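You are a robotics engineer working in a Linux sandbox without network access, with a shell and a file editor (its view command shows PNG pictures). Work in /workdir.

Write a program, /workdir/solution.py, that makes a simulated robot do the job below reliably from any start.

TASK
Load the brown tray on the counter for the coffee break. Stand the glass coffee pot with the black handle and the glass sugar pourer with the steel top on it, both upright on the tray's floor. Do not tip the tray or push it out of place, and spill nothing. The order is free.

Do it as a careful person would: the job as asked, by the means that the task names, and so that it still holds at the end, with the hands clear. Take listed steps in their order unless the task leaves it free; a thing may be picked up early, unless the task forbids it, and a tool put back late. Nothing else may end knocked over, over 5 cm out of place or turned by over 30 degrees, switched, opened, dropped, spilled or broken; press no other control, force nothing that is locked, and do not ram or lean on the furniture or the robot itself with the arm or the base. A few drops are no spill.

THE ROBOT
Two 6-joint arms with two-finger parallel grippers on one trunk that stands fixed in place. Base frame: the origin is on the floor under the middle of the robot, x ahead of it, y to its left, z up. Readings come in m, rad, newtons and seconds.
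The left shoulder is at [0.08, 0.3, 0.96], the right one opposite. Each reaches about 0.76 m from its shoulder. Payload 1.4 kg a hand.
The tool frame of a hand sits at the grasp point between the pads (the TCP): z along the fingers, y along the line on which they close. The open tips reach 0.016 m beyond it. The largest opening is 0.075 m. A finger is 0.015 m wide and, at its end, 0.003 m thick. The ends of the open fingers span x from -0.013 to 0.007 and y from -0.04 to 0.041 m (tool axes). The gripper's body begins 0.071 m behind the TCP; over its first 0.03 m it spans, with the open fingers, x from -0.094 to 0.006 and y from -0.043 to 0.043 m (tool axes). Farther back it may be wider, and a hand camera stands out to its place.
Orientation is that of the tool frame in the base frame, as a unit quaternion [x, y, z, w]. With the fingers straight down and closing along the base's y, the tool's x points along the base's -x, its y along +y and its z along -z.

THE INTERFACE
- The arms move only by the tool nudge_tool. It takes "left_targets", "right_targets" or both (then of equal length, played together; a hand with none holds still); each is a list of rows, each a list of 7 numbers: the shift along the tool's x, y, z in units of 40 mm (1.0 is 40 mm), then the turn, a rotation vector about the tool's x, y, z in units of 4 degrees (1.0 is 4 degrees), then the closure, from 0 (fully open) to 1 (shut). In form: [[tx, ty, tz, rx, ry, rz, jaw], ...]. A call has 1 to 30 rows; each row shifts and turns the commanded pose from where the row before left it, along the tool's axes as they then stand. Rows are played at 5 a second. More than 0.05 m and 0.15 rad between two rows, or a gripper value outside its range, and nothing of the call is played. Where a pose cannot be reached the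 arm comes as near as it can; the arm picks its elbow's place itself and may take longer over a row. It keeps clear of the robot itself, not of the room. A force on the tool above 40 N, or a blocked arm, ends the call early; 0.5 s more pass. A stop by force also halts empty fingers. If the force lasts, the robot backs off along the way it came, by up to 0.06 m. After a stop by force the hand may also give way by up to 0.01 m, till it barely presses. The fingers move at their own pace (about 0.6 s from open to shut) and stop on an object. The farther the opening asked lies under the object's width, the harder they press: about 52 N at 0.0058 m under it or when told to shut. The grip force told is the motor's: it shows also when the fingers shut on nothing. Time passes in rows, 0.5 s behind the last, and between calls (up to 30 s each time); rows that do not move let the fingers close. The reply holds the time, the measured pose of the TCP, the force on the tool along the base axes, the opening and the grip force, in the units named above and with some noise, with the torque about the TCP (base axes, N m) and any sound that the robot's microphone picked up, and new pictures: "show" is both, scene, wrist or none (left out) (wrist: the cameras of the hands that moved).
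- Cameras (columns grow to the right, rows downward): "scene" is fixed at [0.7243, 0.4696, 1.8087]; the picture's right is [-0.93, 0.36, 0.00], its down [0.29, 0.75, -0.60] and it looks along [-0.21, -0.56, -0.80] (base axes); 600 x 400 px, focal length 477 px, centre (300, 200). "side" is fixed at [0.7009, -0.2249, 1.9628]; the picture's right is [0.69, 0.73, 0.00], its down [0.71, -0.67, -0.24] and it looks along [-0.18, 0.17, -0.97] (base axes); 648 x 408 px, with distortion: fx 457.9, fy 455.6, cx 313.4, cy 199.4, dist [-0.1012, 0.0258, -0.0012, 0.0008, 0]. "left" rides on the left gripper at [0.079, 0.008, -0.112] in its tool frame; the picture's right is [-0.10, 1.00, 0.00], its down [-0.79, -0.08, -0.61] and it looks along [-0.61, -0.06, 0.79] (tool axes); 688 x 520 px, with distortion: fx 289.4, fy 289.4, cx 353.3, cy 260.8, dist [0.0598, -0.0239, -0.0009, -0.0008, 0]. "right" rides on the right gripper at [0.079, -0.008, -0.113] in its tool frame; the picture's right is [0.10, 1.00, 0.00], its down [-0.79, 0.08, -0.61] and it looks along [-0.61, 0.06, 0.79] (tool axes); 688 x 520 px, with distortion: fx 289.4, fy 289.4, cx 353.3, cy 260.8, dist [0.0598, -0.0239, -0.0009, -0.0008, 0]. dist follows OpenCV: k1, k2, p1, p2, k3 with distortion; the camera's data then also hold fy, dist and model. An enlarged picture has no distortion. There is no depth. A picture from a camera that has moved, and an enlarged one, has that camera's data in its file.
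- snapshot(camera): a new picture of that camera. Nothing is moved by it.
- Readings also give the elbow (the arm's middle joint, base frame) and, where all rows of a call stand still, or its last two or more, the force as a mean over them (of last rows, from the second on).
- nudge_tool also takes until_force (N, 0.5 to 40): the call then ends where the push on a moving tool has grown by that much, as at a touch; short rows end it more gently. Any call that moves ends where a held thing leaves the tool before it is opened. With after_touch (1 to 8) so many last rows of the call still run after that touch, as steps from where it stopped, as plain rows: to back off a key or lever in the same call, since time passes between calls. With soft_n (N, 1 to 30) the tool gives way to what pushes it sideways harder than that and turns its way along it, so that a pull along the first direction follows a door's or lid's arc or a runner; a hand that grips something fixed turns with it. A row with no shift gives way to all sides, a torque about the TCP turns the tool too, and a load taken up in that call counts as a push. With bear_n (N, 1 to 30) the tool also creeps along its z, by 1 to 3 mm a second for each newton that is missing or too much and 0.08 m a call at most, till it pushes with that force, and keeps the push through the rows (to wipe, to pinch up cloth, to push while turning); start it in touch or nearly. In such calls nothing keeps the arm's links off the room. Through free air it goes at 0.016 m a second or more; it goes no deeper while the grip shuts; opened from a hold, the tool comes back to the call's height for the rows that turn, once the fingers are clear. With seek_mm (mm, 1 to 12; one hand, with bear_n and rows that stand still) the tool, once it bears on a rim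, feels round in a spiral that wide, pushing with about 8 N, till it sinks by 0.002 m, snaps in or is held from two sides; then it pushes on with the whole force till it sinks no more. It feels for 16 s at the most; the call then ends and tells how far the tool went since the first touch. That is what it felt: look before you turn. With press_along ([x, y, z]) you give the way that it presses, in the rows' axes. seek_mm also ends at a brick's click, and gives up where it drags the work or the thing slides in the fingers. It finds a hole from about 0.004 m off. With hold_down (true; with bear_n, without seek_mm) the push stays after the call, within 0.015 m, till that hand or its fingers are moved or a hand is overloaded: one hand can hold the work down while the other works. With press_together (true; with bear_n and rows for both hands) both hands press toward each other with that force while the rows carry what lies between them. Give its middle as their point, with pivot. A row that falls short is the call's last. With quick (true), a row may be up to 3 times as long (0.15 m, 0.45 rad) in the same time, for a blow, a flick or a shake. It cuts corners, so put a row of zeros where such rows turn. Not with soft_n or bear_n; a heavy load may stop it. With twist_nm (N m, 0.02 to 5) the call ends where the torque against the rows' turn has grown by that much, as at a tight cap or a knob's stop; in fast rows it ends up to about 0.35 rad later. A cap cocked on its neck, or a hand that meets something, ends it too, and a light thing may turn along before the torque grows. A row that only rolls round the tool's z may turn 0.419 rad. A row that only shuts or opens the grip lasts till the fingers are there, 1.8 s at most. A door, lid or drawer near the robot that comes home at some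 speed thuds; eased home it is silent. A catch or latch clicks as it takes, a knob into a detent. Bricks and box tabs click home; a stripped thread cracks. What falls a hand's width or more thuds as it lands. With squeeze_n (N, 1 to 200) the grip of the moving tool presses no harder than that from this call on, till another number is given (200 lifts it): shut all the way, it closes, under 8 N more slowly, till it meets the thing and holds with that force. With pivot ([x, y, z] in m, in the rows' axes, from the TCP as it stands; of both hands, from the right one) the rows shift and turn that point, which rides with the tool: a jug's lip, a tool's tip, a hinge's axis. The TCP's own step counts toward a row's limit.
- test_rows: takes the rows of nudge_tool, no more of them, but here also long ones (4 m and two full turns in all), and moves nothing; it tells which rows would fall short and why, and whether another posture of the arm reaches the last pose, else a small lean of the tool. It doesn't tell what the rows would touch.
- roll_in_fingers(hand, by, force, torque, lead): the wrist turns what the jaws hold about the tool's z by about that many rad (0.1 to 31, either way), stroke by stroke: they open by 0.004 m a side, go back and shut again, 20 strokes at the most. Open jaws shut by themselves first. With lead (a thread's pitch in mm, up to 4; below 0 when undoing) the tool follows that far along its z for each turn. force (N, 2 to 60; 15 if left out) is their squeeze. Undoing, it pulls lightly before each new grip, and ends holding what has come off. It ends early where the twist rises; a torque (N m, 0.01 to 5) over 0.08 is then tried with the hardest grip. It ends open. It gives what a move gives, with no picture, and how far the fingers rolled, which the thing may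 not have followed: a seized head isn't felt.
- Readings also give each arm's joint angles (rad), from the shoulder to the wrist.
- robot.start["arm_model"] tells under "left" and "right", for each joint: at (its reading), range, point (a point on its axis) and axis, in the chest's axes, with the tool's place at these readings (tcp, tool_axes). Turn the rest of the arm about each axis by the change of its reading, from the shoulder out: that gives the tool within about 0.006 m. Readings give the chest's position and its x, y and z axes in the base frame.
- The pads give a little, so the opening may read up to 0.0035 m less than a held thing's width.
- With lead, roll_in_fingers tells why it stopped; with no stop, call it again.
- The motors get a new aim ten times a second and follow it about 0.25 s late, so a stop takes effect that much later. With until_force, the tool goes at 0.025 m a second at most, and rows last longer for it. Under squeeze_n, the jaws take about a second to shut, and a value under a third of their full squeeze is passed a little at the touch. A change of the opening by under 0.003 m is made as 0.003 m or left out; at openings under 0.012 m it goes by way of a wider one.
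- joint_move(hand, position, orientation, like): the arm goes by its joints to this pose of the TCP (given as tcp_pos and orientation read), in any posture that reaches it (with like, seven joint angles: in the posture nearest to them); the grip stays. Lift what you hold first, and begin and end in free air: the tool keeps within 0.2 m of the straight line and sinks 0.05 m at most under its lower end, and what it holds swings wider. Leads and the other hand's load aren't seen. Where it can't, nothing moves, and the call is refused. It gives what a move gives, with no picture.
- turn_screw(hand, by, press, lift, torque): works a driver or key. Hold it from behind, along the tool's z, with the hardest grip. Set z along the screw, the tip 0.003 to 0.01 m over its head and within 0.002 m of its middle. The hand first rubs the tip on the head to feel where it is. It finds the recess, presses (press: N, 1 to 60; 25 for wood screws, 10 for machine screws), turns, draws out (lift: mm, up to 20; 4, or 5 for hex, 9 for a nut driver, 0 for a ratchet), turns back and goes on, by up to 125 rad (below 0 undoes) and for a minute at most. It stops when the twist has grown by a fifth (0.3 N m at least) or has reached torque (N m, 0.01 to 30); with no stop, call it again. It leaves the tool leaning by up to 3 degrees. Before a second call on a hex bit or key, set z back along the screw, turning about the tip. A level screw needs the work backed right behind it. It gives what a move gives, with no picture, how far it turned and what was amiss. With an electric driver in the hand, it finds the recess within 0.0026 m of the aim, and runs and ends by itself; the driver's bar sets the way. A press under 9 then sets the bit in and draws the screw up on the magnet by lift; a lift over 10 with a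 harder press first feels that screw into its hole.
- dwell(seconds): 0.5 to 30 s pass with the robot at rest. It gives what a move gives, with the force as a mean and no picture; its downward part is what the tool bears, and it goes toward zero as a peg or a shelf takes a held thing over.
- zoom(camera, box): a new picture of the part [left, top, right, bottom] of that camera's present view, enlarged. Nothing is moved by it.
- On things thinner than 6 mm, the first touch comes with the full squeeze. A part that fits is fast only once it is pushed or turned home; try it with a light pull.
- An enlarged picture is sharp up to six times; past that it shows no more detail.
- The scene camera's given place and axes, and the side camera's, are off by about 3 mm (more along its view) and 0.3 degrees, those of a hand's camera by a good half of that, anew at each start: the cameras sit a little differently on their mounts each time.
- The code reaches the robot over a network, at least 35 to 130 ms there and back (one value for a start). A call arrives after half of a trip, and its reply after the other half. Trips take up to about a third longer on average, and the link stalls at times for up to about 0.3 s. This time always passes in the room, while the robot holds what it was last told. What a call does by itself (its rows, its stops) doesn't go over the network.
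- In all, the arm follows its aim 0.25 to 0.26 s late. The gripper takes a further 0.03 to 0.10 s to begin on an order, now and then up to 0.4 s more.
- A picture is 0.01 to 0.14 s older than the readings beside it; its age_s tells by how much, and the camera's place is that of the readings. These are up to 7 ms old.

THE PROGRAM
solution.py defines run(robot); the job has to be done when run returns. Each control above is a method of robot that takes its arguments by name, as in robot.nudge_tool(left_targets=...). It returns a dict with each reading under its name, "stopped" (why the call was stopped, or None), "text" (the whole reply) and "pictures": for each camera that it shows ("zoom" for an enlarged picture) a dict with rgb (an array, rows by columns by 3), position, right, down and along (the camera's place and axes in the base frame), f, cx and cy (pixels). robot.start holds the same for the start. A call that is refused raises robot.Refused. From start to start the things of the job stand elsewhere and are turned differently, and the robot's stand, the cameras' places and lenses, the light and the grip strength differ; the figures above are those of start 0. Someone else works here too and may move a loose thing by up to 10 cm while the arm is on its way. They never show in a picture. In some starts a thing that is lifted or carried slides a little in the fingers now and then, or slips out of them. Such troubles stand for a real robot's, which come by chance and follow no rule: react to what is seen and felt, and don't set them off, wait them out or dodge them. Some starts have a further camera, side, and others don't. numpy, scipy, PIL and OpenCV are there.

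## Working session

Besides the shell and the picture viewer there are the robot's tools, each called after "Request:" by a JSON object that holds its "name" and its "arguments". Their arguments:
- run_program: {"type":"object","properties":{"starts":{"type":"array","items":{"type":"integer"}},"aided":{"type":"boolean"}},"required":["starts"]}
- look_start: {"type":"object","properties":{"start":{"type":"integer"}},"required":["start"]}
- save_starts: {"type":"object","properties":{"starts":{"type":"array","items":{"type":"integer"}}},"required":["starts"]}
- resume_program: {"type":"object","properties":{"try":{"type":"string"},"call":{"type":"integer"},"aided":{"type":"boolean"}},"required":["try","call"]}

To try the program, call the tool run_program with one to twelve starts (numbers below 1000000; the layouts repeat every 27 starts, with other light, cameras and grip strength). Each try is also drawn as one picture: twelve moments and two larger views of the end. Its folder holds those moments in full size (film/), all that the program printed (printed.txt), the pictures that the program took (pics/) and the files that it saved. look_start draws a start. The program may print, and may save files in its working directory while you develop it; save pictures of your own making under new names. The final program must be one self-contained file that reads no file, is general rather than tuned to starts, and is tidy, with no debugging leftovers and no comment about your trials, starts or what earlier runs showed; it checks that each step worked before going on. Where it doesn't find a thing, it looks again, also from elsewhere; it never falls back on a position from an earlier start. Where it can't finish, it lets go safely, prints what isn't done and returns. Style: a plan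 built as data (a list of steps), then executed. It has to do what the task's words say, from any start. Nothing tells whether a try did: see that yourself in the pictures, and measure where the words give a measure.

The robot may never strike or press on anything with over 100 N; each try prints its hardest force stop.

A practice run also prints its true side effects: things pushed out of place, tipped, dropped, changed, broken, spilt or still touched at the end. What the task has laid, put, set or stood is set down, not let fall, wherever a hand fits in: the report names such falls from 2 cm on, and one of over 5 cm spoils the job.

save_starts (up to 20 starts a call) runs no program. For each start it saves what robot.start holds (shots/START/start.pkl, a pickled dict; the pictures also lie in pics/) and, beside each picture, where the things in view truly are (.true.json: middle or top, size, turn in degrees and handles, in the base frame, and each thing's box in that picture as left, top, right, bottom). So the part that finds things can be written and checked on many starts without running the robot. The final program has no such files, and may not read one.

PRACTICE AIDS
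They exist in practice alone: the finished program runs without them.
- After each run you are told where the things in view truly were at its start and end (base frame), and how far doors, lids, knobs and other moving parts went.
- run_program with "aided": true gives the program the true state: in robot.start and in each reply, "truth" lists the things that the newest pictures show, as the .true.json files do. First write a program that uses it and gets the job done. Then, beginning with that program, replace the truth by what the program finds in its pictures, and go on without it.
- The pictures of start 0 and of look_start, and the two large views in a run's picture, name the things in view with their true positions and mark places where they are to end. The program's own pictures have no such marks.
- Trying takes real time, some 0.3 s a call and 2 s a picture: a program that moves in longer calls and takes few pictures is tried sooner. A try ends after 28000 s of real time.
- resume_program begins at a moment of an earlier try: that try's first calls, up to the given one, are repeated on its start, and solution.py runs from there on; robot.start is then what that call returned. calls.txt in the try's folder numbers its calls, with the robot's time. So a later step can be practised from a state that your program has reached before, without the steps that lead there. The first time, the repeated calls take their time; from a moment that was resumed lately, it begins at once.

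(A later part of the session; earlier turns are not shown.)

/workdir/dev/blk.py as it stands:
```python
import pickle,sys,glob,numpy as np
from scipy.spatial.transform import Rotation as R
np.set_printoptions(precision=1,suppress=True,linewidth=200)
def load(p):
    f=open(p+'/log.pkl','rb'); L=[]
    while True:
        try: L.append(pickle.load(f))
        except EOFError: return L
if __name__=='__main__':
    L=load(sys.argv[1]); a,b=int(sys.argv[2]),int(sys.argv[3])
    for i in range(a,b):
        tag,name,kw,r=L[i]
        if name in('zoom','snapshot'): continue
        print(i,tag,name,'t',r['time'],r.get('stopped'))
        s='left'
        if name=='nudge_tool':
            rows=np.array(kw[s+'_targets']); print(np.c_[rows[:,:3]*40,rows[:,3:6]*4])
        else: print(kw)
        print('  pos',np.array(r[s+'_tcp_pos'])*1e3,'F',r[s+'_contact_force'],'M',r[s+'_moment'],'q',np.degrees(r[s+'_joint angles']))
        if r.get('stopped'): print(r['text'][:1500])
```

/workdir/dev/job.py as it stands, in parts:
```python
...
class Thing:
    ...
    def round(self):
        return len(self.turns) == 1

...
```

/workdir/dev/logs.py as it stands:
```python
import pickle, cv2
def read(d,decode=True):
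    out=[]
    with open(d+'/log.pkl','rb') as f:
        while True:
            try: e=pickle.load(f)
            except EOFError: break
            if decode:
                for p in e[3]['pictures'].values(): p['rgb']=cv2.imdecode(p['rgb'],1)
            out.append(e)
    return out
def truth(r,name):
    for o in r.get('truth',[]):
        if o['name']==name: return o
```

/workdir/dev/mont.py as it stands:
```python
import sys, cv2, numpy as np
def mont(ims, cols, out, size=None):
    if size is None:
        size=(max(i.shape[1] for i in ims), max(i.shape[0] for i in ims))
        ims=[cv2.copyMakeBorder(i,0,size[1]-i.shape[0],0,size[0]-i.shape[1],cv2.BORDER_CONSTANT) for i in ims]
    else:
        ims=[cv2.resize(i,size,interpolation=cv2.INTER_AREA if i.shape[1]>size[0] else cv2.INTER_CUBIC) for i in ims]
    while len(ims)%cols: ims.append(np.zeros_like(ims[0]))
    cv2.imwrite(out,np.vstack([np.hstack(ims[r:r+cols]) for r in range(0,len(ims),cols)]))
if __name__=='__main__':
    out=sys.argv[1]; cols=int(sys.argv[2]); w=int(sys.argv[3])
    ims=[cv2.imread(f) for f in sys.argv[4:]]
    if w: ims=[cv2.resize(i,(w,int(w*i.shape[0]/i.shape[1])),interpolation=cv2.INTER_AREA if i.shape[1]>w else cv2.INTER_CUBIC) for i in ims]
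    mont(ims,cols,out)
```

View /workdir/view/fr.png

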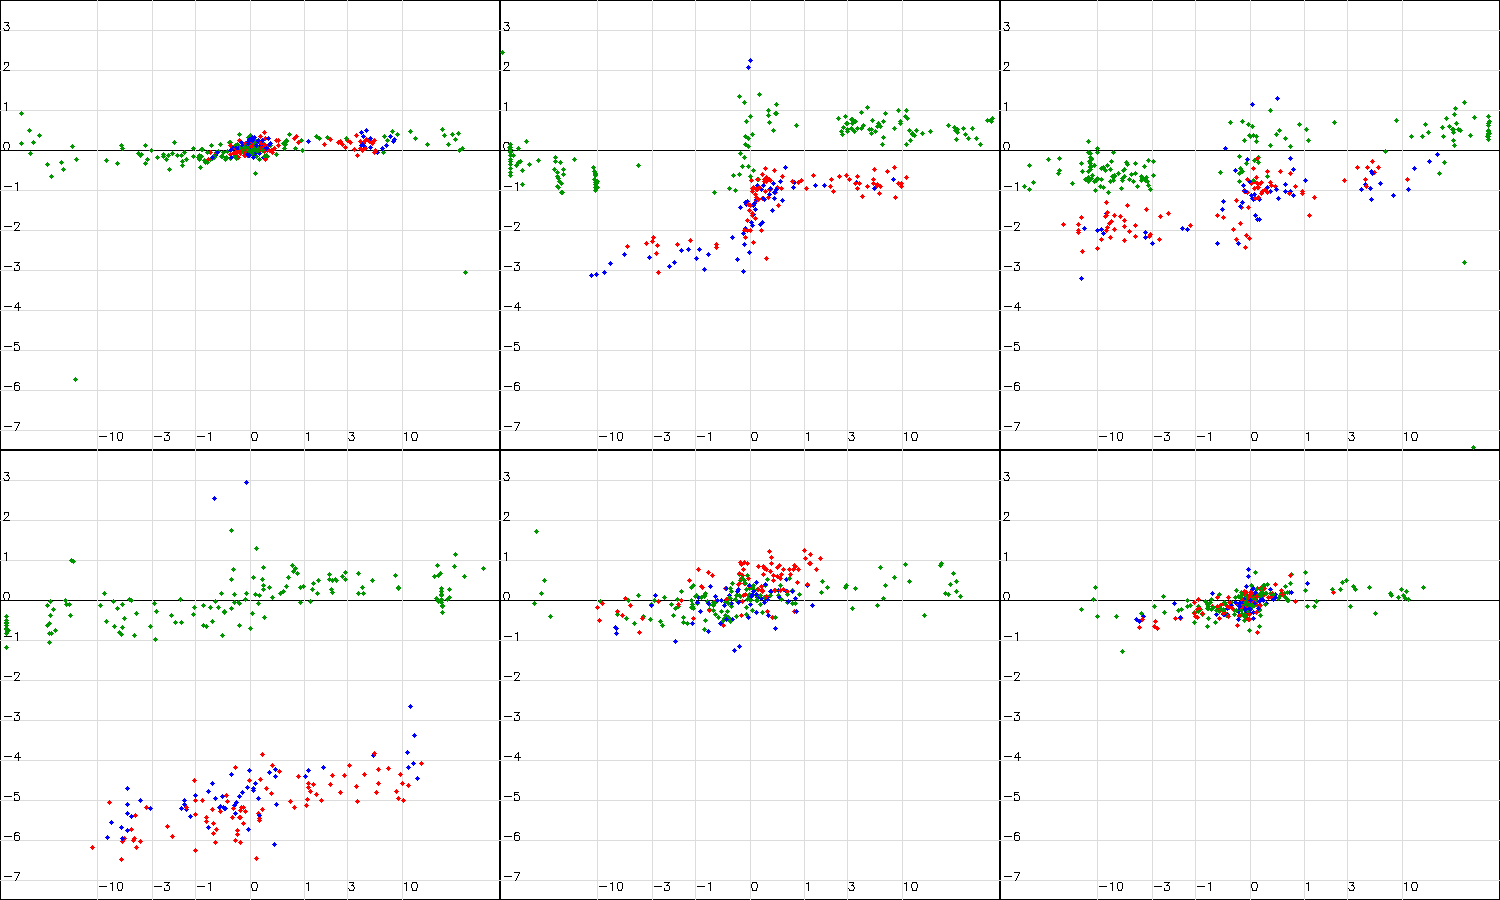

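```bash
cd /workdir/dev && cat > fr4.py <<'E'
import pickle,numpy as np
np.set_printoptions(precision=3,suppress=True,linewidth=200)
D=pickle.load(open('fr2.pkl','rb'))
from scipy.optimize import least_squares
runs=sorted({(d['run'],d['s']) for d in D})
K=np.array([80,80,80,20,20,20.])
for j in range(6):
    S=[d for d in D if abs(np.degrees(d['dq'][j]))>0.8 and np.sign(d['dq'][j])==np.sign(d['late'][j]) and d['n']<30]
    lag=np.degrees([d['lag'][j] for d in S]); sg=np.sign([d['dq'][j] for d in S])
    lev=np.array([d['lev'][j] for d in S]); lev0=np.array([d['lev0'][j] for d in S]); h=np.array([d['held'] for d in S])
    O=np.array([[ (d['run'],d['s'])==r for r in runs] for d in S],float)
    X=np.c_[np.degrees(lev*(h==1)/K[j]),np.degrees(lev*(h==2)/K[j]),sg,sg*np.abs(lev0),sg*np.degrees(np.abs(lev)*(h>0)*5.6/K[j]),O]
    f=lambda p:np.r_[X@p-lag,0.3*p[5:],0.01*p[:5]]
    r=least_squares(f,np.zeros(X.shape[1]),loss='soft_l1',f_scale=.2)
    res=X@r.x-lag
    print(j,len(S),'W',r.x[:2],'a,b(lev0),c(sag)',r.x[2:5],'lev0 range',np.abs(lev0).min().round(2),np.abs(lev0).max().round(2),'res',np.std(res[h==0]).round(2),np.median(np.abs(res)).round(2),np.std(res[h>0]).round(2),'off sd',r.x[5:].std().round(2))
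E
python3 fr4.py; cd ../runs; grep -h "sight.*err" 015_start{0,25,7,1,10}/diag.txt | grep -v "foot 0.91" ; grep -h -B1 -A1 "vs spot" 015_start{0,25,7,1,10}/diag.txt | grep "vs spot"
```

```text
0 109 W [0. 0.] a,b(lev0),c(sag) [ 0.173 -0.     0.   ] lev0 range 0.0 0.0 res 0.21 0.09 0.09 off sd 0.11
1 178 W [3.665 4.429] a,b(lev0),c(sag) [-0.221  2.311  0.044] lev0 range 0.16 0.55 res 0.31 0.1 0.14 off sd 0.08
2 195 W [3.354 4.398] a,b(lev0),c(sag) [-0.296  2.53   0.002] lev0 range 0.21 0.37 res 0.38 0.16 0.32 off sd 0.09
3 180 W [6.595 8.438] a,b(lev0),c(sag) [-0.121  5.842  0.011] lev0 range 0.04 0.12 res 0.98 0.19 0.37 off sd 0.12
4 94 W [6.062 5.899] a,b(lev0),c(sag) [0.215 6.895 0.062] lev0 range 0.0 0.01 res 0.32 0.13 0.21 off sd 0.18
5 59 W [ 3.146 -0.246] a,b(lev0),c(sag) [ 0.214 24.209  2.133] lev0 range 0.0 0.01 res 0.21 0.08 0.12 off sd 0.09
   sight coffee pot [0.39, 0.55] err [-1.3 -1.   4.1] yaw 19.9 lean 0.1/0 foot 0.952
   sight sugar pourer [0.42, 0.45] err [0.6 2.  2.2] yaw 0.0 lean 0.5/1 foot 0.952
   sight coffee pot [0.44, 0.43] err [-9.6 20.2 15.2] yaw 0.7 lean 2.8/1 foot 0.958
   sight coffee pot [0.53, 0.43] err [-11.5  10.6  -0.5] yaw -0.2 lean 4.0/5 foot 0.938
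   sight sugar pourer [0.37, 0.11] err [-4.5  7.8  2.1] yaw 0.0 lean 0.6/0 foot 0.957
   sight coffee pot [0.53, 0.54] err [-7.1 -2.6  3.8] yaw 84.0 lean 0.6/1 foot 0.957
   sight sugar pourer [0.48, 0.14] err [-5.3  6.9  3.1] yaw 0.0 lean 3.5/4 foot 0.947
   sight coffee pot [0.56, 0.49] err [ 3.8 -8.2  4.3] yaw -0.6 lean 1.5/2 foot 0.953
   sight sugar pourer [0.39, 0.47] err [ 3.6 -2.8  3.4] yaw 0.0 lean 0.9/1 foot 0.954
   sight coffee pot [0.51, 0.44] err [ 0.4 -0.   4.9] yaw -4.2 lean 2.2/2 foot 0.949
   sight sugar pourer [0.44, 0.44] err [-1.2  0.   2.4] yaw 0.0 lean 0.7/1 foot 0.955
   vs spot err [ -37.6 -177.8    3.5] yaw -13.4 lean 0.0/0 foot 0.910
   vs spot err [-3.9  0.4 -0.5] yaw 0.6 lean 0.0/2 foot 0.912
   vs spot err [-7.9  2.4 -0.5] yaw 0.6 lean 0.0/0 foot 0.914
   vs spot err [-2.4  1.7 -0.5] yaw 0.0 lean 0.0/2 foot 0.914
   vs spot err [-4.4  1.7  0.5] yaw 0.0 lean 0.0/0 foot 0.914
   vs spot err [-9.9 14.6 -0.5] yaw -1.1 lean 0.0/0 foot 0.914
   vs spot err [-10.9  14.6  -0.5] yaw -1.1 lean 0.0/0 foot 0.914
   vs spot err [-90.1  98.9   4.5] yaw 0.0 lean 0.0/0 foot 0.910
   vs spot err [-5.1  4.9 -0.5] yaw 0.0 lean 0.0/0 foot 0.914
   vs spot err [-6.1  5.9  0.5] yaw 0.0 lean 0.0/0 foot 0.914
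   vs spot err [-9.1 -1.8 -0.5] yaw -0.4 lean 0.0/0 foot 0.914
   vs spot err [-10.1  -1.8  -0.5] yaw -0.4 lean 0.0/0 foot 0.914
   vs spot err [-3.4  7.8  0.5] yaw 0.0 lean 0.0/0 foot 0.914
   vs spot err [-3.4  7.8  0.5] yaw 0.0 lean 0.0/0 foot 0.914
   vs spot err [ 0.6 -6.2 -1.5] yaw -0.8 lean 0.0/1 foot 0.914
   vs spot err [-0.4 -6.2 -0.5] yaw -0.8 lean 0.0/0 foot 0.914
   vs spot err [ 2.9 -3.2  0.5] yaw 0.0 lean 0.0/0 foot 0.914
   vs spot err [ 2.9 -3.2  0.5] yaw 0.0 lean 0.0/0 foot 0.914
   vs spot err [ -33.5 -221.     3.5] yaw -16.4 lean 0.0/0 foot 0.910
   vs spot err [-1.7  1.3 -0.5] yaw -0.4 lean 0.0/2 foot 0.912
   vs spot err [-5.7  1.3 -0.5] yaw -0.4 lean 0.0/0 foot 0.914
   vs spot err [ -1.7 134.2   4.5] yaw 0.0 lean 0.0/0 foot 0.910
   vs spot err [-0.6 -0.8 -0.5] yaw 0.0 lean 0.0/1 foot 0.914
   vs spot err [-0.6 -0.8  0.5] yaw 0.0 lean 0.0/0 foot 0.914
```

```bash
cd /workdir/runs; sed -n '/^GRASP coffee/,/^CONFIRM/p' 015_start25/diag.txt | cut -c1-170; echo; sed -n '/^GRASP sugar/,/^CONFIRM/p' 015_start7/diag.txt | cut -c1-170
```

```text
GRASP coffee pot #28
   match q 0.57 [ 0.1  1.   0.5 -0.3  0.9  0.2] w 0.0160 err [-4.   5.3  0.2] yaw 0.2 lean 1.0/0 foot 0.910
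LIFT coffee pot #30
   match q 0.58 [-0.3 -0.8 -0.2 -0.1  0.1  0. ] w 0.0160 err [-3.   3.3  4. ] yaw 0.0 lean 0.5/0 foot 0.958
   move miss [ 0.3  1.1 -3.2  0.1  0.4 -0.1] W 5.3 lag [39.2 -6.7] #34
CARRY coffee pot #34
   move miss [ 0.8 -1.4 -4.4  0.3  0.3  0.1] W 5.0 lag [40.8 -6.8] #36
   match q 0.60 [-0.8  0.4 -0.5  0.  -0.2 -0.1] w 0.0160 err [-2.7  4.5  2.8] yaw 0.3 lean 0.6/1 foot 0.956
   move miss [ 2.6  0.2 -3.8  0.1  0.3 -0.2] W 4.8 lag [40.5 -6. ] #38
   match q 0.53 [ 1.9 -0.5 -0.3 -0.2 -0.6  0.1] w 0.0160 err [-1.5  2.9  3.5] yaw -0.1 lean 0.9/1 foot 0.956
   move miss [ 1.  -1.  -4.8  0.2  0.4 -0. ] W 4.3 lag [38.8 -5.5] #41
   match q 0.46 [ 2.2 -3.3 12.5 -1.7 -4.3 -1.1] w 0.0160 err [ 0.1 -0.4 16.2] yaw -1.1 lean 5.0/1 foot 0.958
LINE_UP coffee pot #42
   sight tray [0.6, 0.6] err [-0.8  4.8  0. ] yaw -0.6 lean 0.1/0 foot 0.910
   sight sugar pourer [0.45, 0.47] err [-1.1  5.1  0.5] yaw 0.0 lean 0.3/0 foot 0.910
   sight coffee pot [0.44, 0.43] err [-9.6 20.2 15.2] yaw 0.7 lean 2.8/1 foot 0.958
CARRY coffee pot #48
   move miss [ 0.7 -1.  -4.6  0.2 -0.   0.2] W 4.5 lag [36.6 -5.5] #49
   match q 0.48 [ -3.    0.  -14.6   0.8   2.5  -0.4] w 0.0160 err [-18.6  20.2  -0.5] yaw -1.6 lean 2.6/5 foot 0.938
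   sight tray [0.54, 0.6] err [2.  5.3 0. ] yaw -0.5 lean 0.5/0 foot 0.910
   sight sugar pourer [0.38, 0.46] err [-0.6  5.2  0.5] yaw 0.0 lean 0.5/0 foot 0.910
   sight coffee pot [0.53, 0.43] err [-11.5  10.6  -0.5] yaw -0.2 lean 4.0/5 foot 0.938
SET_DOWN coffee pot #56
   move miss [-0.1 -1.6  0.3 -0.4 -0.3 -0. ] W 5.8 lag [56.4 -7.2] #59
   move miss [-0.5 -0.2 -2.3  0.2  0.3 -0. ] W 5.6 lag [43.8 -6.2] #61
   match q 0.50 [-0.2  0.7  0.7  0.1  0.6  0.1] w 0.0160 err [-5.9 13.2  1.8] yaw -0.9 lean 0.2/2 foot 0.923
   match q 0.50 [-2.6  2.2  2.5  0.9  2.3  0.7] w 0.0160 err [-9.1 11.4  1.9] yaw -0.2 lean 1.4/0 foot 0.914
   vs spot err [-9.9 14.6 -0.5] yaw -1.1 lean 0.0/0 foot 0.914
LET_GO coffee pot #64
   move miss [ 0.  -0.7 11.9 -0.8 -0.7 -0.1] W 0.0 lag [ 5.4 -0.5] #66
   move miss [-1.4 -1.9 -3.9 -0.1  0.2  0. ] W 0.0 lag [-6.4  0.6] #67
   vs spot err [-10.9  14.6  -0.5] yaw -1.1 lean 0.0/0 foot 0.914
CONFIRM coffee pot #67

GRASP sugar pourer #80
   match q 0.75 [-0.3 -0.7  0.3  0.1  0.  -0. ] w 0.0602 err [-1.9  3.8 -0.2] yaw 0.0 lean 0.2/0 foot 0.910
LIFT sugar pourer #82
   match q 0.63 [ 0.1 -0.3  0.1 -0.  -0.3 -0. ] w 0.0602 err [-1.4  3.9  3.2] yaw 0.0 lean 0.2/1 foot 0.954
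   move miss [ 1.3  0.5  0.1  0.1 -0.4 -0. ] W 7.0 lag [48.1 -7.8] #85
CARRY sugar pourer #85
   move miss [ 1.1  0.6 -3.6 -0.3  0.1  0.1] W 6.5 lag [34.2 -6.4] #88
   match q 0.67 [-0.1  0.7 -0.3  0.2  0.4  0. ] w 0.0602 err [-2.5  5.   1.8] yaw 0.0 lean 0.6/0 foot 0.958
   move miss [ -6.9  -2.1 -26.2  -1.9   4.5   0.2] W 0.1 lag [-40.8   6.2] #93
   match q 0.25 [  5.4   5.6 -17.9  -0.4  -0.5  -0.1] w 0.0524 err [18.2 21.2 25.1] yaw 0.0 lean 5.3/4 foot 0.938
   match q 0.34 [-11.4  -5.8 -43.8  -2.6   2.7  -0.1] w 0.0524 err [ 1.4  9.8 -0.8] yaw 0.0 lean 2.0/4 foot 0.938
   move miss [ 0.1 -0.6  3.   0.  -0.6 -0. ] W 7.2 lag [61.3 -8.4] #98
   match q 0.64 [-5.6 -7.3 -0.5 -1.7  1.8  0. ] w 0.0518 err [-4.4  0.   4.1] yaw 0.0 lean 3.0/4 foot 0.946
LINE_UP sugar pourer #99
   sight tray [0.69, 0.57] err [-0.6  3.3  0. ] yaw -0.6 lean 0.5/0 foot 0.910
   sight coffee pot [0.65, 0.52] err [-3.9  3.5 -0.5] yaw 0.1 lean 0.2/0 foot 0.914
   sight sugar pourer [0.48, 0.14] err [-5.3  6.9  3.1] yaw 0.0 lean 3.5/4 foot 0.947
SET_DOWN sugar pourer #105
   move miss [ 0.7  0.2 -2.   0.2 -0.2  0.2] W 7.7 lag [56.5 -8.1] #106
   move miss [ 0.  -0.4 -3.  -0.1  0.3  0. ] W 7.3 lag [47.1 -7. ] #108
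   match q 0.65 [-0.5 -0.6 -0.6 -0.   0.3  0. ] w 0.0518 err [-2.2  7.9  2.8] yaw 0.0 lean 0.1/0 foot 0.926
   match q 0.60 [-2.3 -1.2  0.2 -0.4  1.   0. ] w 0.0518 err [-3.3  8.5  0.6] yaw 0.0 lean 0.2/0 foot 0.914
   vs spot err [-3.4  7.8  0.5] yaw 0.0 lean 0.0/0 foot 0.914
LET_GO sugar pourer #111
   move miss [-1.8 -1.2  9.7  0.3 -0.8 -0.2] W 0.0 lag [ 2.2 -0.5] #113
   move miss [ 1.3  1.3  0.3  0.1 -0.1 -0.1] W 0.0 lag [-5.   0.5] #114
   vs spot err [-3.4  7.8  0.5] yaw 0.0 lean 0.0/0 foot 0.914
CONFIRM sugar pourer #114
```

View /workdir/runs/015_start25/film.png

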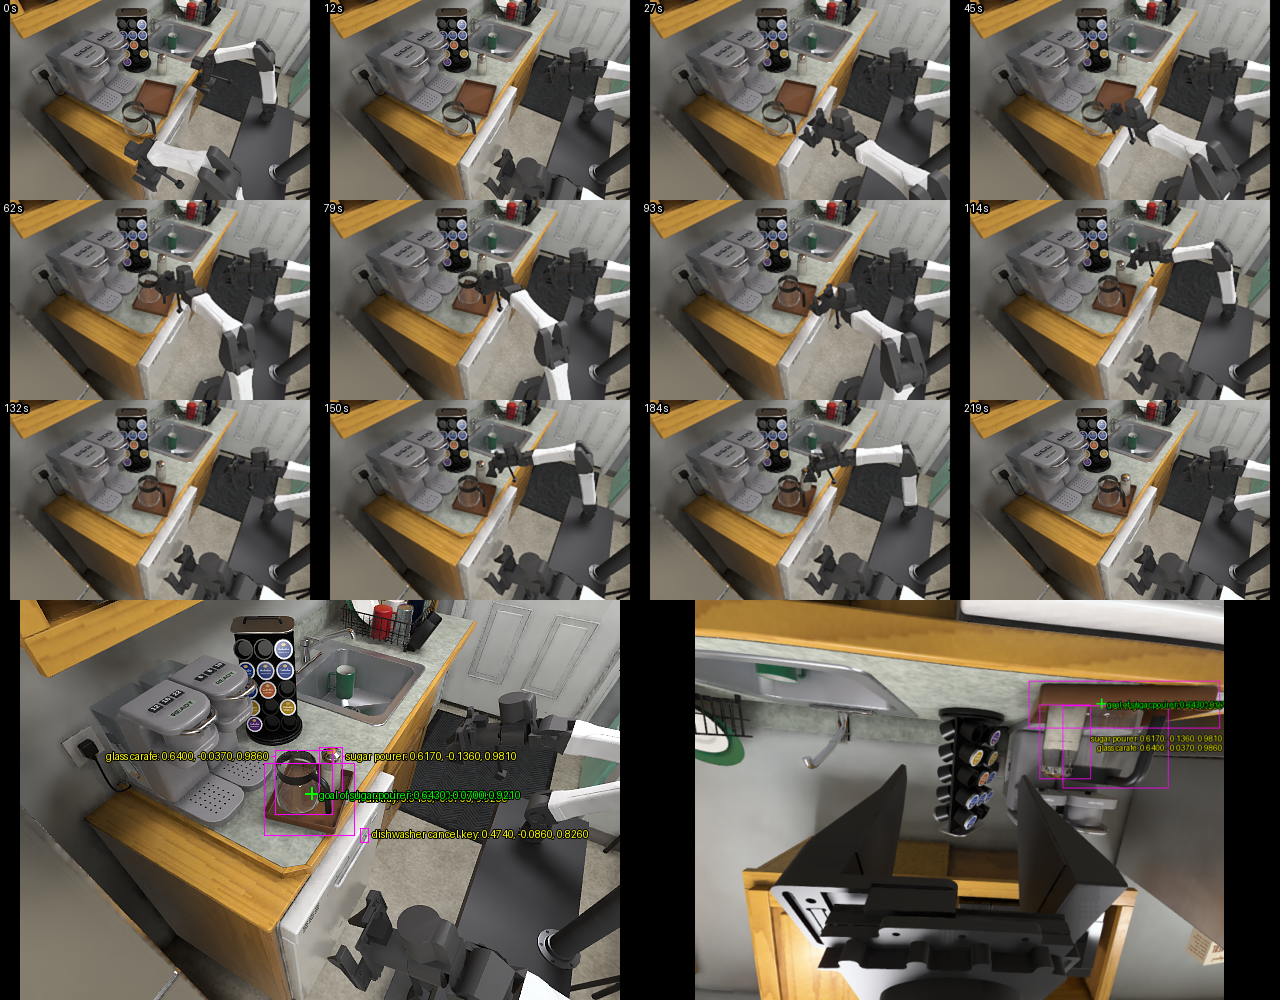

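```bash
cd /workdir/dev; sed -n '/^GRASP coffee/,/^LET_GO/p' ../runs/015_start7/diag.txt | cut -c1-150; echo;  sed -n '/^GRASP sugar/,/^APPROACH/p' ../runs/015_start10/diag.txt | head -30| cut -c1-150; cat > sl.py <<'E'
import sys,numpy as np
from blk import load
L=load(sys.argv[1]); s=sys.argv[2]; nm=sys.argv[3]
for i in range(int(sys.argv[4]),int(sys.argv[5])):
    tag,name,kw,r=L[i]
    t=[o for o in r.get('truth') or [] if nm in o['name']]
    rows=np.array(kw.get(s+'_targets',[[0]*7]))
    print(i,tag,name,'t',r.get('time'),'n',len(rows),(rows[:,:3].sum(0)*40).round(0),'pos',r.get(s+'_tcp_pos'),'w',r.get(s+'_width'),r.get(s+'_finger_force'),'F',r.get(s+'_contact_force'),[(o['centre'],o['tilt']) for o in t],r.get('stopped') or '',[l for l in r['text'].split('\n') if 'sound' in l or 'heard' in l])
E
python3 sl.py ../runs/015_start7 right sugar 81 100; python3 sl.py ../runs/015_start10 right sugar 96 108
```

```text
GRASP coffee pot #30
   match q 0.55 [ 1.4  0.8 -1.8 -0.1  0.9  0.1] w 0.0157 err [-5.6  1.2 -0.5] yaw -0.0 lean 0.5/0 foot 0.910
LIFT coffee pot #32
   match q 0.60 [ 1.5 -0.1 -0.3 -0.1 -0.2  0. ] w 0.0157 err [-2.2 -0.6  3.2] yaw -0.2 lean 1.4/1 foot 0.962
   move miss [ 1.  -1.  -0.6 -0.  -0.1 -0.2] W 5.4 lag [38.9 -7.2] #38
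CARRY coffee pot #38
   move miss [ 1.5  0.4 -4.6  0.1  0.7 -0.1] W 4.9 lag [44.9 -7.8] #39
   match q 0.60 [-0.2 -0.9  0.4 -0.1  0.1 -0.2] w 0.0157 err [-2.9  0.1  2.4] yaw -0.1 lean 0.7/0 foot 0.960
   move miss [ 1.9  0.2  0.6 -0.  -0.2 -0.2] W 5.1 lag [44.9 -7.5] #41
   match q 0.52 [-0.2  1.3 -0.4  0.2  0.   0.1] w 0.0157 err [-4.2 -0.8  2.3] yaw 0.1 lean 0.3/1 foot 0.952
   move miss [-0.4 -0.8 -4.5  0.3  0.4  0.1] W 4.9 lag [44.3 -7.3] #43
   match q 0.52 [ 0.7 -0.2  0.1 -0.1 -0.   0. ] w 0.0157 err [-4.2 -3.   3.8] yaw -0.5 lean 0.7/1 foot 0.958
LINE_UP coffee pot #44
   sight tray [0.4, 0.77] err [-2.  -0.1  0. ] yaw -0.8 lean 0.6/0 foot 0.910
   sight sugar pourer [0.4, 0.44] err [-1.8  3.6  0.5] yaw 0.0 lean 0.1/0 foot 0.910
   sight coffee pot [0.53, 0.54] err [-7.1 -2.6  3.8] yaw 84.0 lean 0.6/1 foot 0.957
SET_DOWN coffee pot #50
   move miss [ 0.1 -1.3 -1.4 -0.   0.1 -0.1] W 4.9 lag [37.6 -6.7] #52
   move miss [ 0.9  1.1 -1.9 -0.2 -0.2  0. ] W 5.3 lag [36.9 -6.9] #53
   match q 0.56 [ 0.2 -1.4  0.1 -0.5 -0.1 -0.3] w 0.0157 err [-8.  -3.9  3.2] yaw -0.8 lean 0.3/1 foot 0.923
   match q 0.52 [-0.5 -0.2  0.1 -0.1  0.1 -0. ] w 0.0157 err [-7.8 -2.6  0.4] yaw -0.7 lean 0.8/0 foot 0.914
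   vs spot err [-9.1 -1.8 -0.5] yaw -0.4 lean 0.0/0 foot 0.914
LET_GO coffee pot #56

GRASP sugar pourer #104
   match q 0.77 [-0.2  1.2  0.   0.4 -0.1  0. ] w 0.0595 err [-0.   0.8 -0.4] yaw 0.0 lean 0.2/0 foot 0.910
LIFT sugar pourer #106
  SETBACK stopped in row 14 (right hand): the held thing left the tool; the commanded pose is now the measured one err [ 7.1 -1.4  0.5] yaw 0.0 lean 0
LET_GO sugar pourer #107
   move miss [-0.2  0.5  0.4  0.   0.5 -0. ] W 0.0 lag [-2.3  1. ] #109
   move miss [-0.7  0.9 -1.8 -0.  -0.1  0.3] W 0.0 lag [-4.5  0.8] #110
   vs spot err [ -1.7 134.2   4.5] yaw 0.0 lean 0.0/0 foot 0.910
SURVEY  #110
   sight tray [0.83, 0.81] err [-0.   1.2  0. ] yaw 0.3 lean 0.3/0 foot 0.910
   sight coffee pot [0.7, 0.75] err [-2.1  1.7 -0.5] yaw -0.2 lean 0.2/0 foot 0.914
   sight sugar pourer [0.52, 0.29] err [ 2.8 -0.7  0.5] yaw 0.0 lean 0.3/0 foot 0.910
CHOOSE sugar pourer #116
   grip (0, 0.08, 62) spot [ 558.4 -137.8  914. ] -159
APPROACH sugar pourer #116
GRASP sugar pourer #130
   match q 0.78 [-1.1 -0.2 -0.9 -0.   0.2 -0.1] w 0.0597 err [ 2.7 -0.9 -0.4] yaw 0.0 lean 0.1/0 foot 0.910
LIFT sugar pourer #132
   match q 0.64 [ 0.1 -0.2 -0.2  0.  -0.1  0. ] w 0.0597 err [3.4 0.5 2.5] yaw 0.0 lean 0.2/1 foot 0.956
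   move miss [ 1.9 -0.3 -1.4 -0.  -0.4 -0. ] W 7.2 lag [40.8 -7.8] #135
CARRY sugar pourer #135
   move miss [ 0.4  0.9 -5.2 -0.1  0.5  0.1] W 6.6 lag [32.3 -6.7] #137
   match q 0.72 [-0.3  0.3  0.3  0.2  0.2  0. ] w 0.0597 err [ 4.3 -0.7  2. ] yaw 0.0 lean 0.5/0 foot 0.961
   move miss [ 2.4  0.1 -1.2 -0.  -0.1 -0.2] W 6.8 lag [40.3 -7.2] #139
   match q 0.72 [-0.5  0.7 -0.3  0.   0.3  0. ] w 0.0597 err [3.3 0.8 2.4] yaw 0.0 lean 0.4/1 foot 0.955
LINE_UP sugar pourer #140
   sight tray [0.66, 0.73] err [-1.3  1.1  0. ] yaw 0.3 lean 0.2/0 foot 0.910
   sight coffee pot [0.56, 0.63] err [-2.2  1.6 -0.5] yaw -0.4 lean 0.2/0 foot 0.914
   sight sugar pourer [0.44, 0.44] err [-1.2  0.   2.4] yaw 0.0 lean 0.7/1 foot 0.955
SET_DOWN sugar pourer #146
81 grasp sugar pourer nudge_tool t 117.8 n 3 [0. 0. 0.] pos [0.5868, -0.1485, 0.9864] w 0.0602 54.6 F [-3.4, -1.3, 0.4] [([0.584, -0.148, 0.978], 0)]  []
82 grasp sugar pourer snapshot t None n 1 [0 0 0] pos None w None None F None [([0.584, -0.148, 0.978], 0)]  []
83 lift sugar pourer nudge_tool t 124.0 n 18 [-99.   2. -33.] pos [0.5867, -0.1488, 1.0337] w 0.0602 54.5 F [0.9, 1.8, -6.1] [([0.583, -0.149, 1.022], 1)]  []
84 lift sugar pourer snapshot t None n 1 [0 0 0] pos None w None None F None [([0.583, -0.149, 1.022], 1)]  []
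85 lift sugar pourer nudge_tool t 127.2 n 2 [8. 1. 4.] pos [0.5856, -0.1485, 1.0329] w 0.0602 55.0 F [1.0, 0.3, -6.2] [([0.582, -0.149, 1.022], 1)]  []
86 carry sugar pourer nudge_tool t 129.0 n 6 [-7. 51. 10.] pos [0.5797, -0.1003, 1.0443] w 0.0602 55.3 F [-1.2, -2.0, -5.3] [([0.577, -0.101, 1.033], 0)]  []
87 carry sugar pourer nudge_tool t 130.0 n 2 [9. 1. 4.] pos [0.5801, -0.0987, 1.0413] w 0.0602 54.4 F [3.0, 1.0, -1.2] [([0.577, -0.1, 1.031], 0)]  []
88 carry sugar pourer nudge_tool t 130.7 n 1 [ 4. -1.  1.] pos [0.5797, -0.0986, 1.0366] w 0.0602 55.1 F [-0.2, -0.7, -2.1] [([0.577, -0.099, 1.026], 0)]  []
89 carry sugar pourer snapshot t None n 1 [0 0 0] pos None w None None F None [([0.577, -0.099, 1.026], 0)]  []
90 carry sugar pourer nudge_tool t 135.4 n 6 [-10.  50.  12.] pos [0.5825, -0.0461, 1.0623] w 0.0524 55.3 F [1.5, -0.4, -0.3] [([0.571, -0.055, 1.008], 4)]  []
91 carry sugar pourer nudge_tool t 136.8 n 4 [32.  0.  6.] pos [0.5827, -0.0458, 1.0609] w 0.0524 54.0 F [2.3, 0.1, 4.1] [([0.571, -0.055, 1.008], 4)]  []
92 carry sugar pourer nudge_tool t 137.9 n 3 [23.  1.  6.] pos [0.5832, -0.0461, 1.06] w 0.0524 54.4 F [-2.7, -0.5, 5.4] [([0.571, -0.055, 1.008], 4)]  []
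93 carry sugar pourer nudge_tool t 138.7 n 1 [2. 2. 1.] pos [0.5829, -0.0454, 1.0599] w 0.0524 54.7 F [-0.3, -0.1, 6.0] [([0.571, -0.055, 1.008], 4)]  []
94 carry sugar pourer snapshot t None n 1 [0 0 0] pos None w None None F None [([0.571, -0.055, 1.008], 4)]  []
95 carry sugar pourer snapshot t None n 1 [0 0 0] pos None w None None F None [([0.571, -0.055, 1.008], 4)]  []
96 carry sugar pourer nudge_tool t 146.1 n 9 [-60.  47.   7.] pos [0.5736, 0.0048, 1.0391] w 0.0524 54.7 F [-7.1, -4.3, -7.3] [([0.555, -0.008, 0.986], 10)]  []
97 carry sugar pourer nudge_tool t 147.9 n 6 [-45.  -6. -15.] pos [0.5782, 0.0049, 1.0586] w 0.0518 50.7 F [0.1, -0.5, -6.2] [([0.559, -0.002, 1.002], 6)]  []
98 carry sugar pourer nudge_tool t 148.8 n 2 [-16.   2.  -5.] pos [0.5809, 0.006, 1.0737] w 0.0518 51.5 F [7.1, 5.0, -2.2] [([0.564, -0.001, 1.017], 4)]  []
99 carry sugar pourer snapshot t None n 1 [0 0 0] pos None w None None F None [([0.564, -0.001, 1.017], 4)]  []
96 approach sugar pourer zoom t None n 1 [0 0 0] pos None w None None F None [([0.567, -0.274, 0.977], 0)]  []
97 approach sugar pourer zoom t None n 1 [0 0 0] pos None w None None F None [([0.567, -0.274, 0.977], 0)]  []
98 approach sugar pourer snapshot t None n 1 [0 0 0] pos None w None None F None [([0.567, -0.274, 0.977], 0)]  []
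99 approach sugar pourer nudge_tool t 139.7 n 3 [-9.  1. 24.] pos [0.5361, -0.2706, 0.9886] w 0.075 0.2 F [-5.1, -0.7, -2.0] [([0.567, -0.274, 0.977], 0)]  []
100 approach sugar pourer snapshot t None n 1 [0 0 0] pos None w None None F None [([0.567, -0.274, 0.977], 0)]  []
101 approach sugar pourer nudge_tool t 143.1 n 3 [-8. -3. 17.] pos [0.5552, -0.272, 0.9868] w 0.075 0.1 F [-2.6, 0.0, -1.2] [([0.567, -0.274, 0.977], 0)]  []
102 approach sugar pourer snapshot t None n 1 [0 0 0] pos None w None None F None [([0.567, -0.274, 0.977], 0)]  []
103 approach sugar pourer nudge_tool t 146.4 n 2 [-9. -2. 12.] pos [0.5695, -0.2745, 0.9882] w 0.075 0.0 F [-8.2, 0.3, -0.8] [([0.567, -0.274, 0.977], 0)]  []
104 approach sugar pourer snapshot t None n 1 [0 0 0] pos None w None None F None [([0.567, -0.274, 0.977], 0)]  []
105 grasp sugar pourer nudge_tool t 149.9 n 3 [0. 0. 0.] pos [0.5696, -0.2752, 0.9883] w 0.0595 56.6 F [-2.6, 1.1, 0.5] [([0.567, -0.274, 0.978], 0)]  []
106 grasp sugar pourer snapshot t None n 1 [0 0 0] pos None w None None F None [([0.567, -0.274, 0.978], 0)]  []
107 lift sugar pourer nudge_tool t 155.8 n 17 [-95.   0. -32.] pos [0.5796, -0.2741, 1.0635] w 0.0 43.3 F [0.4, 0.4, -0.1] [([0.56, -0.272, 0.977], 0)] stopped in row 14 (right hand): the held thing left the tool; the commanded pose is now the measured one []
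```

```bash
cd /workdir/dev; cat > pz.py <<'E'
import cv2,numpy as np
from logs import read
L=read('../runs/015_start10')
ims=[]
for i in (95,98,100):
    for c,p in L[i][3]['pictures'].items():
        print(i,c,p['rgb'].shape)
im=L[98][3]['pictures']['right']['rgb'][::-1,::-1,::-1]
im2=L[102][3]['pictures']['right']['rgb'][::-1,::-1,::-1]
a=cv2.resize(im[130:500,180:480],None,fx=2.4,fy=2.4,interpolation=cv2.INTER_CUBIC); b=cv2.resize(im2[130:500,180:480],None,fx=2.4,fy=2.4,interpolation=cv2.INTER_CUBIC)
cv2.imwrite('../view/p.png',np.hstack([a,b]))
print([o for o in L[0][3]['truth'] if 'sugar' in o['name']])
E
python3 pz.py
```

```text
98 right (520, 688, 3)
100 right (520, 688, 3)
[{'name': 'sugar pourer', 'centre': [0.567, -0.274, 0.977], 'size': [0.068, 0.068, 0.135], 'yaw': -53.0, 'tilt': 0, 'foot_top_z': [0.91, 1.045]}]
```

View /workdir/view/p.png

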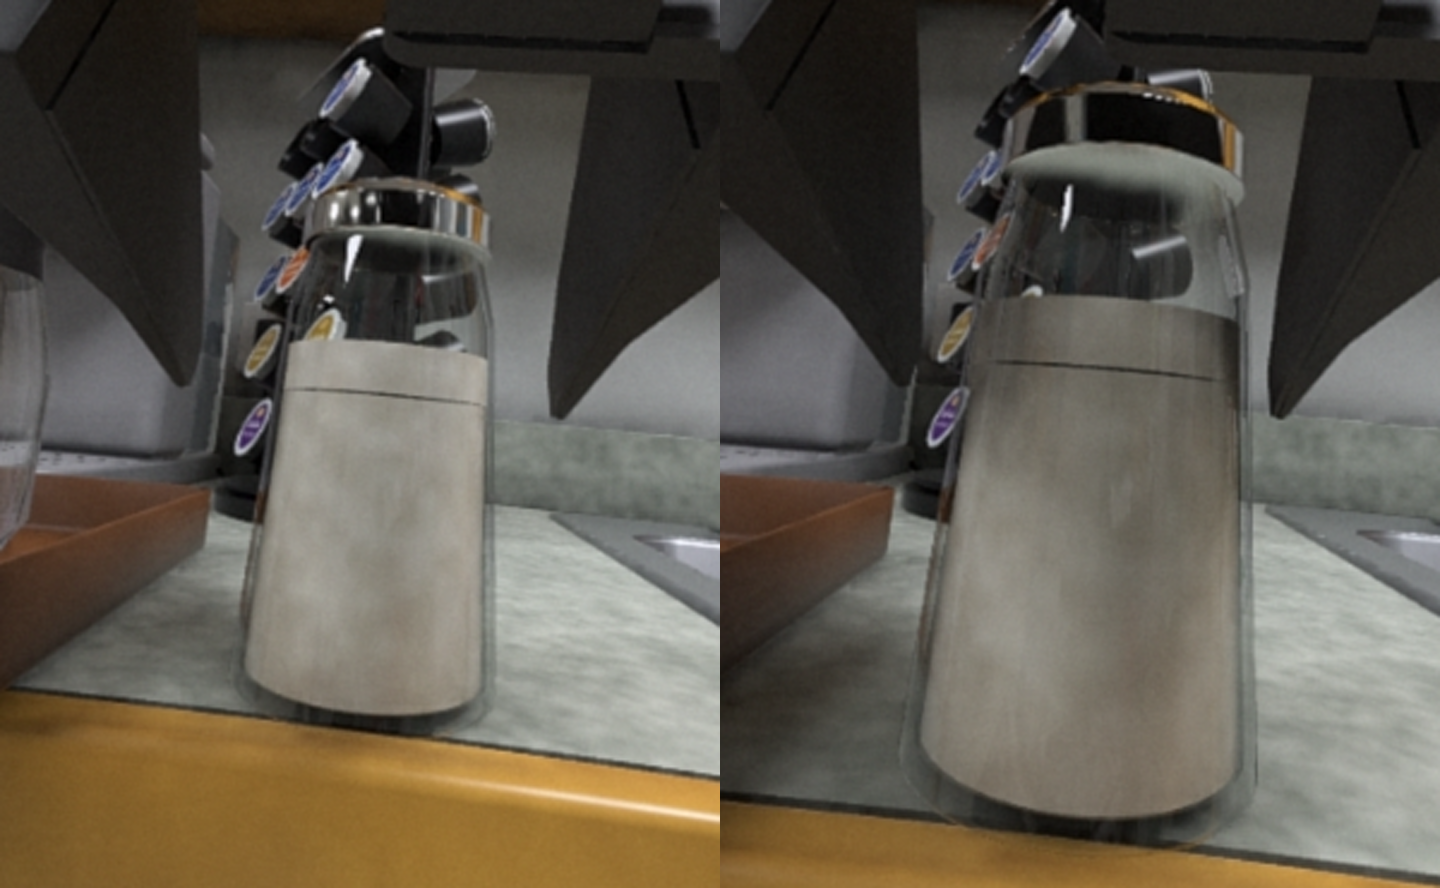

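```bash
cd /workdir/dev && cat > fr5.py <<'E'
import pickle,numpy as np
np.set_printoptions(precision=2,suppress=True,linewidth=200)
D=pickle.load(open('fr2.pkl','rb'))
from scipy.optimize import least_squares
K=np.array([80,80,80,10,10,10.])
A=np.array([.18,0,0,0,.24,.22]); B=np.array([0,1.8,1.7,4.9,0,0])
for run in sorted({(d['run'],d['s']) for d in D}):
    X=[];y=[]
    for d in D:
        if (d['run'],d['s'])!=run or d['n']>=30: continue
        for j in range(6):
            if abs(np.degrees(d['dq'][j]))>0.8 and np.sign(d['dq'][j])==np.sign(d['late'][j]):
                e=np.eye(6)[j]
                X.append(np.r_[np.degrees(d['lev'][j]/K[j])*(d['held']>0),e*np.sign(d['dq'][j])*(A[j]+B[j]*abs(d['lev0'][j])),e]); y.append(np.degrees(d['lag'][j]))
    X=np.array(X);y=np.array(y); p0=np.r_[3.8,np.ones(6),np.zeros(6)]
    r=least_squares(lambda p:np.r_[X@p-y,0.3*(p-p0)[1:],0.01*(p-p0)[:1]],p0,loss='soft_l1',f_scale=.2)
    res=X@r.x-y
    print(run,len(y),'W',r.x[:1],'fr',r.x[1:7],'bias',r.x[7:],'res',np.median(abs(res)).round(2),np.percentile(abs(res),90).round(2))
E
python3 fr5.py; cat show.py; grep -n "LINE_UP sugar" ../runs/015_start{7,25}/diag.txt
```

```text
('012_start5', 'left') 62 W [3.58] fr [0.99 0.99 1.   1.06 1.17 1.13] bias [ 0.03 -0.1   0.04  0.07 -0.06 -0.15] res 0.11 0.29
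('012_start5', 'right') 45 W [4.45] fr [0.74 1.1  1.07 0.53 0.78 1.  ] bias [ 0.15 -0.12 -0.01 -0.02  0.16 -0.02] res 0.1 0.28
('015_start0', 'left') 78 W [3.35] fr [1.01 0.92 0.69 1.06 0.91 1.28] bias [ 0.07 -0.13 -0.05  0.06  0.29 -0.09] res 0.21 0.54
('015_start0', 'right') 58 W [4.17] fr [0.87 0.92 0.76 1.09 0.93 1.45] bias [ 0.05 -0.21  0.04 -0.33 -0.04 -0.09] res 0.12 0.39
('015_start1', 'left') 67 W [3.27] fr [0.99 1.   0.82 0.9  1.18 1.31] bias [ 0.04 -0.17 -0.01 -0.25  0.07 -0.22] res 0.1 0.28
('015_start1', 'right') 54 W [4.26] fr [1.38 1.15 1.16 1.2  0.85 1.16] bias [-0.23 -0.06 -0.17 -0.14 -0.22 -0.03] res 0.1 0.42
('015_start10', 'left') 94 W [3.28] fr [1.02 0.97 0.93 0.95 1.17 0.98] bias [ 0.09 -0.05 -0.13 -0.14  0.3   0.05] res 0.12 0.3
('015_start10', 'right') 24 W [3.8] fr [1.02 0.89 1.2  0.85 0.81 1.  ] bias [ 0.11 -0.13  0.05 -0.08  0.2   0.  ] res 0.09 0.17
('015_start25', 'left') 82 W [3.11] fr [0.71 1.01 0.94 0.77 0.65 0.84] bias [ 0.11  0.02 -0.27 -0.09  0.22  0.1 ] res 0.15 0.51
('015_start25', 'right') 62 W [4.19] fr [1.22 1.05 0.93 1.09 0.95 0.99] bias [ 0.17 -0.14 -0.15  0.13  0.24  0.06] res 0.13 0.4
('015_start4', 'left') 67 W [3.24] fr [0.78 0.99 0.87 0.86 1.29 0.61] bias [-0.09 -0.26  0.01 -0.04  0.07 -0.05] res 0.11 0.34
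('015_start4', 'right') 7 W [3.8] fr [0.97 1.11 1.02 1.09 1.   1.  ] bias [ 0.17 -0.   -0.12  0.03  0.    0.  ] res 0.01 0.05
('015_start7', 'left') 61 W [3.3] fr [1.23 1.08 1.13 0.98 1.86 1.46] bias [-0.17 -0.22 -0.03  0.09 -0.1  -0.01] res 0.11 0.28
('015_start7', 'right') 54 W [4.2] fr [0.87 1.05 1.27 1.   1.02 0.84] bias [ 0.03 -0.15  0.03  0.02 -0.07  0.22] res 0.1 0.47
import sys; sys.path.insert(0,'/workdir/dev')
import logs, cv2, numpy as np
from mont import mont
L=logs.read(sys.argv[1]); ims=[]
for i in sys.argv[2:]:
    e=L[int(i)]
    for c,p in e[3]['pictures'].items():
        im=p['rgb'][:,:,::-1]
        if c in('left','right'): im=im[::-1,::-1][:,100:600]
        im=im.copy(); cv2.putText(im,f'{i} {e[0]}',(5,15),0,.5,(0,255,255)); ims.append(im)
mont(ims,3,'/workdir/view/p.png')
../runs/015_start7/diag.txt:85:LINE_UP sugar pourer #99
../runs/015_start25/diag.txt:105:LINE_UP sugar pourer #121
```

```bash
cd /workdir/dev && cat > pz.py <<'E'
import cv2,numpy as np,sys
from logs import read
ims=[]
for a in sys.argv[1:]:
    d,idx=a.split(':'); L=read('../runs/'+d)
    for i in idx.split(','):
        for c,p in L[int(i)][3]['pictures'].items():
            im=p['rgb'][:,:,::-1]
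            if c in('left','right'): im=im[::-1,::-1][:,84:604]
            s=380/max(im.shape[:2]); im=cv2.resize(im,None,fx=s,fy=s,interpolation=cv2.INTER_AREA)
            t=np.zeros((380,380,3),np.uint8); t[:im.shape[0],:im.shape[1]]=im[:380,:380]
            cv2.putText(t,f'{d[4:]} {i}',(5,15),0,.5,(0,255,255)); ims.append(t)
while len(ims)%4: ims.append(np.zeros((380,380,3),np.uint8))
cv2.imwrite('../view/p.png',np.vstack([np.hstack(ims[i:i+4]) for i in range(0,len(ims),4)]))
E
python3 pz.py 015_start7:104,105,49,50 015_start25:47,48,126,127 015_start4:50,51 015_start25:42,39
```

```text
(no output)
```

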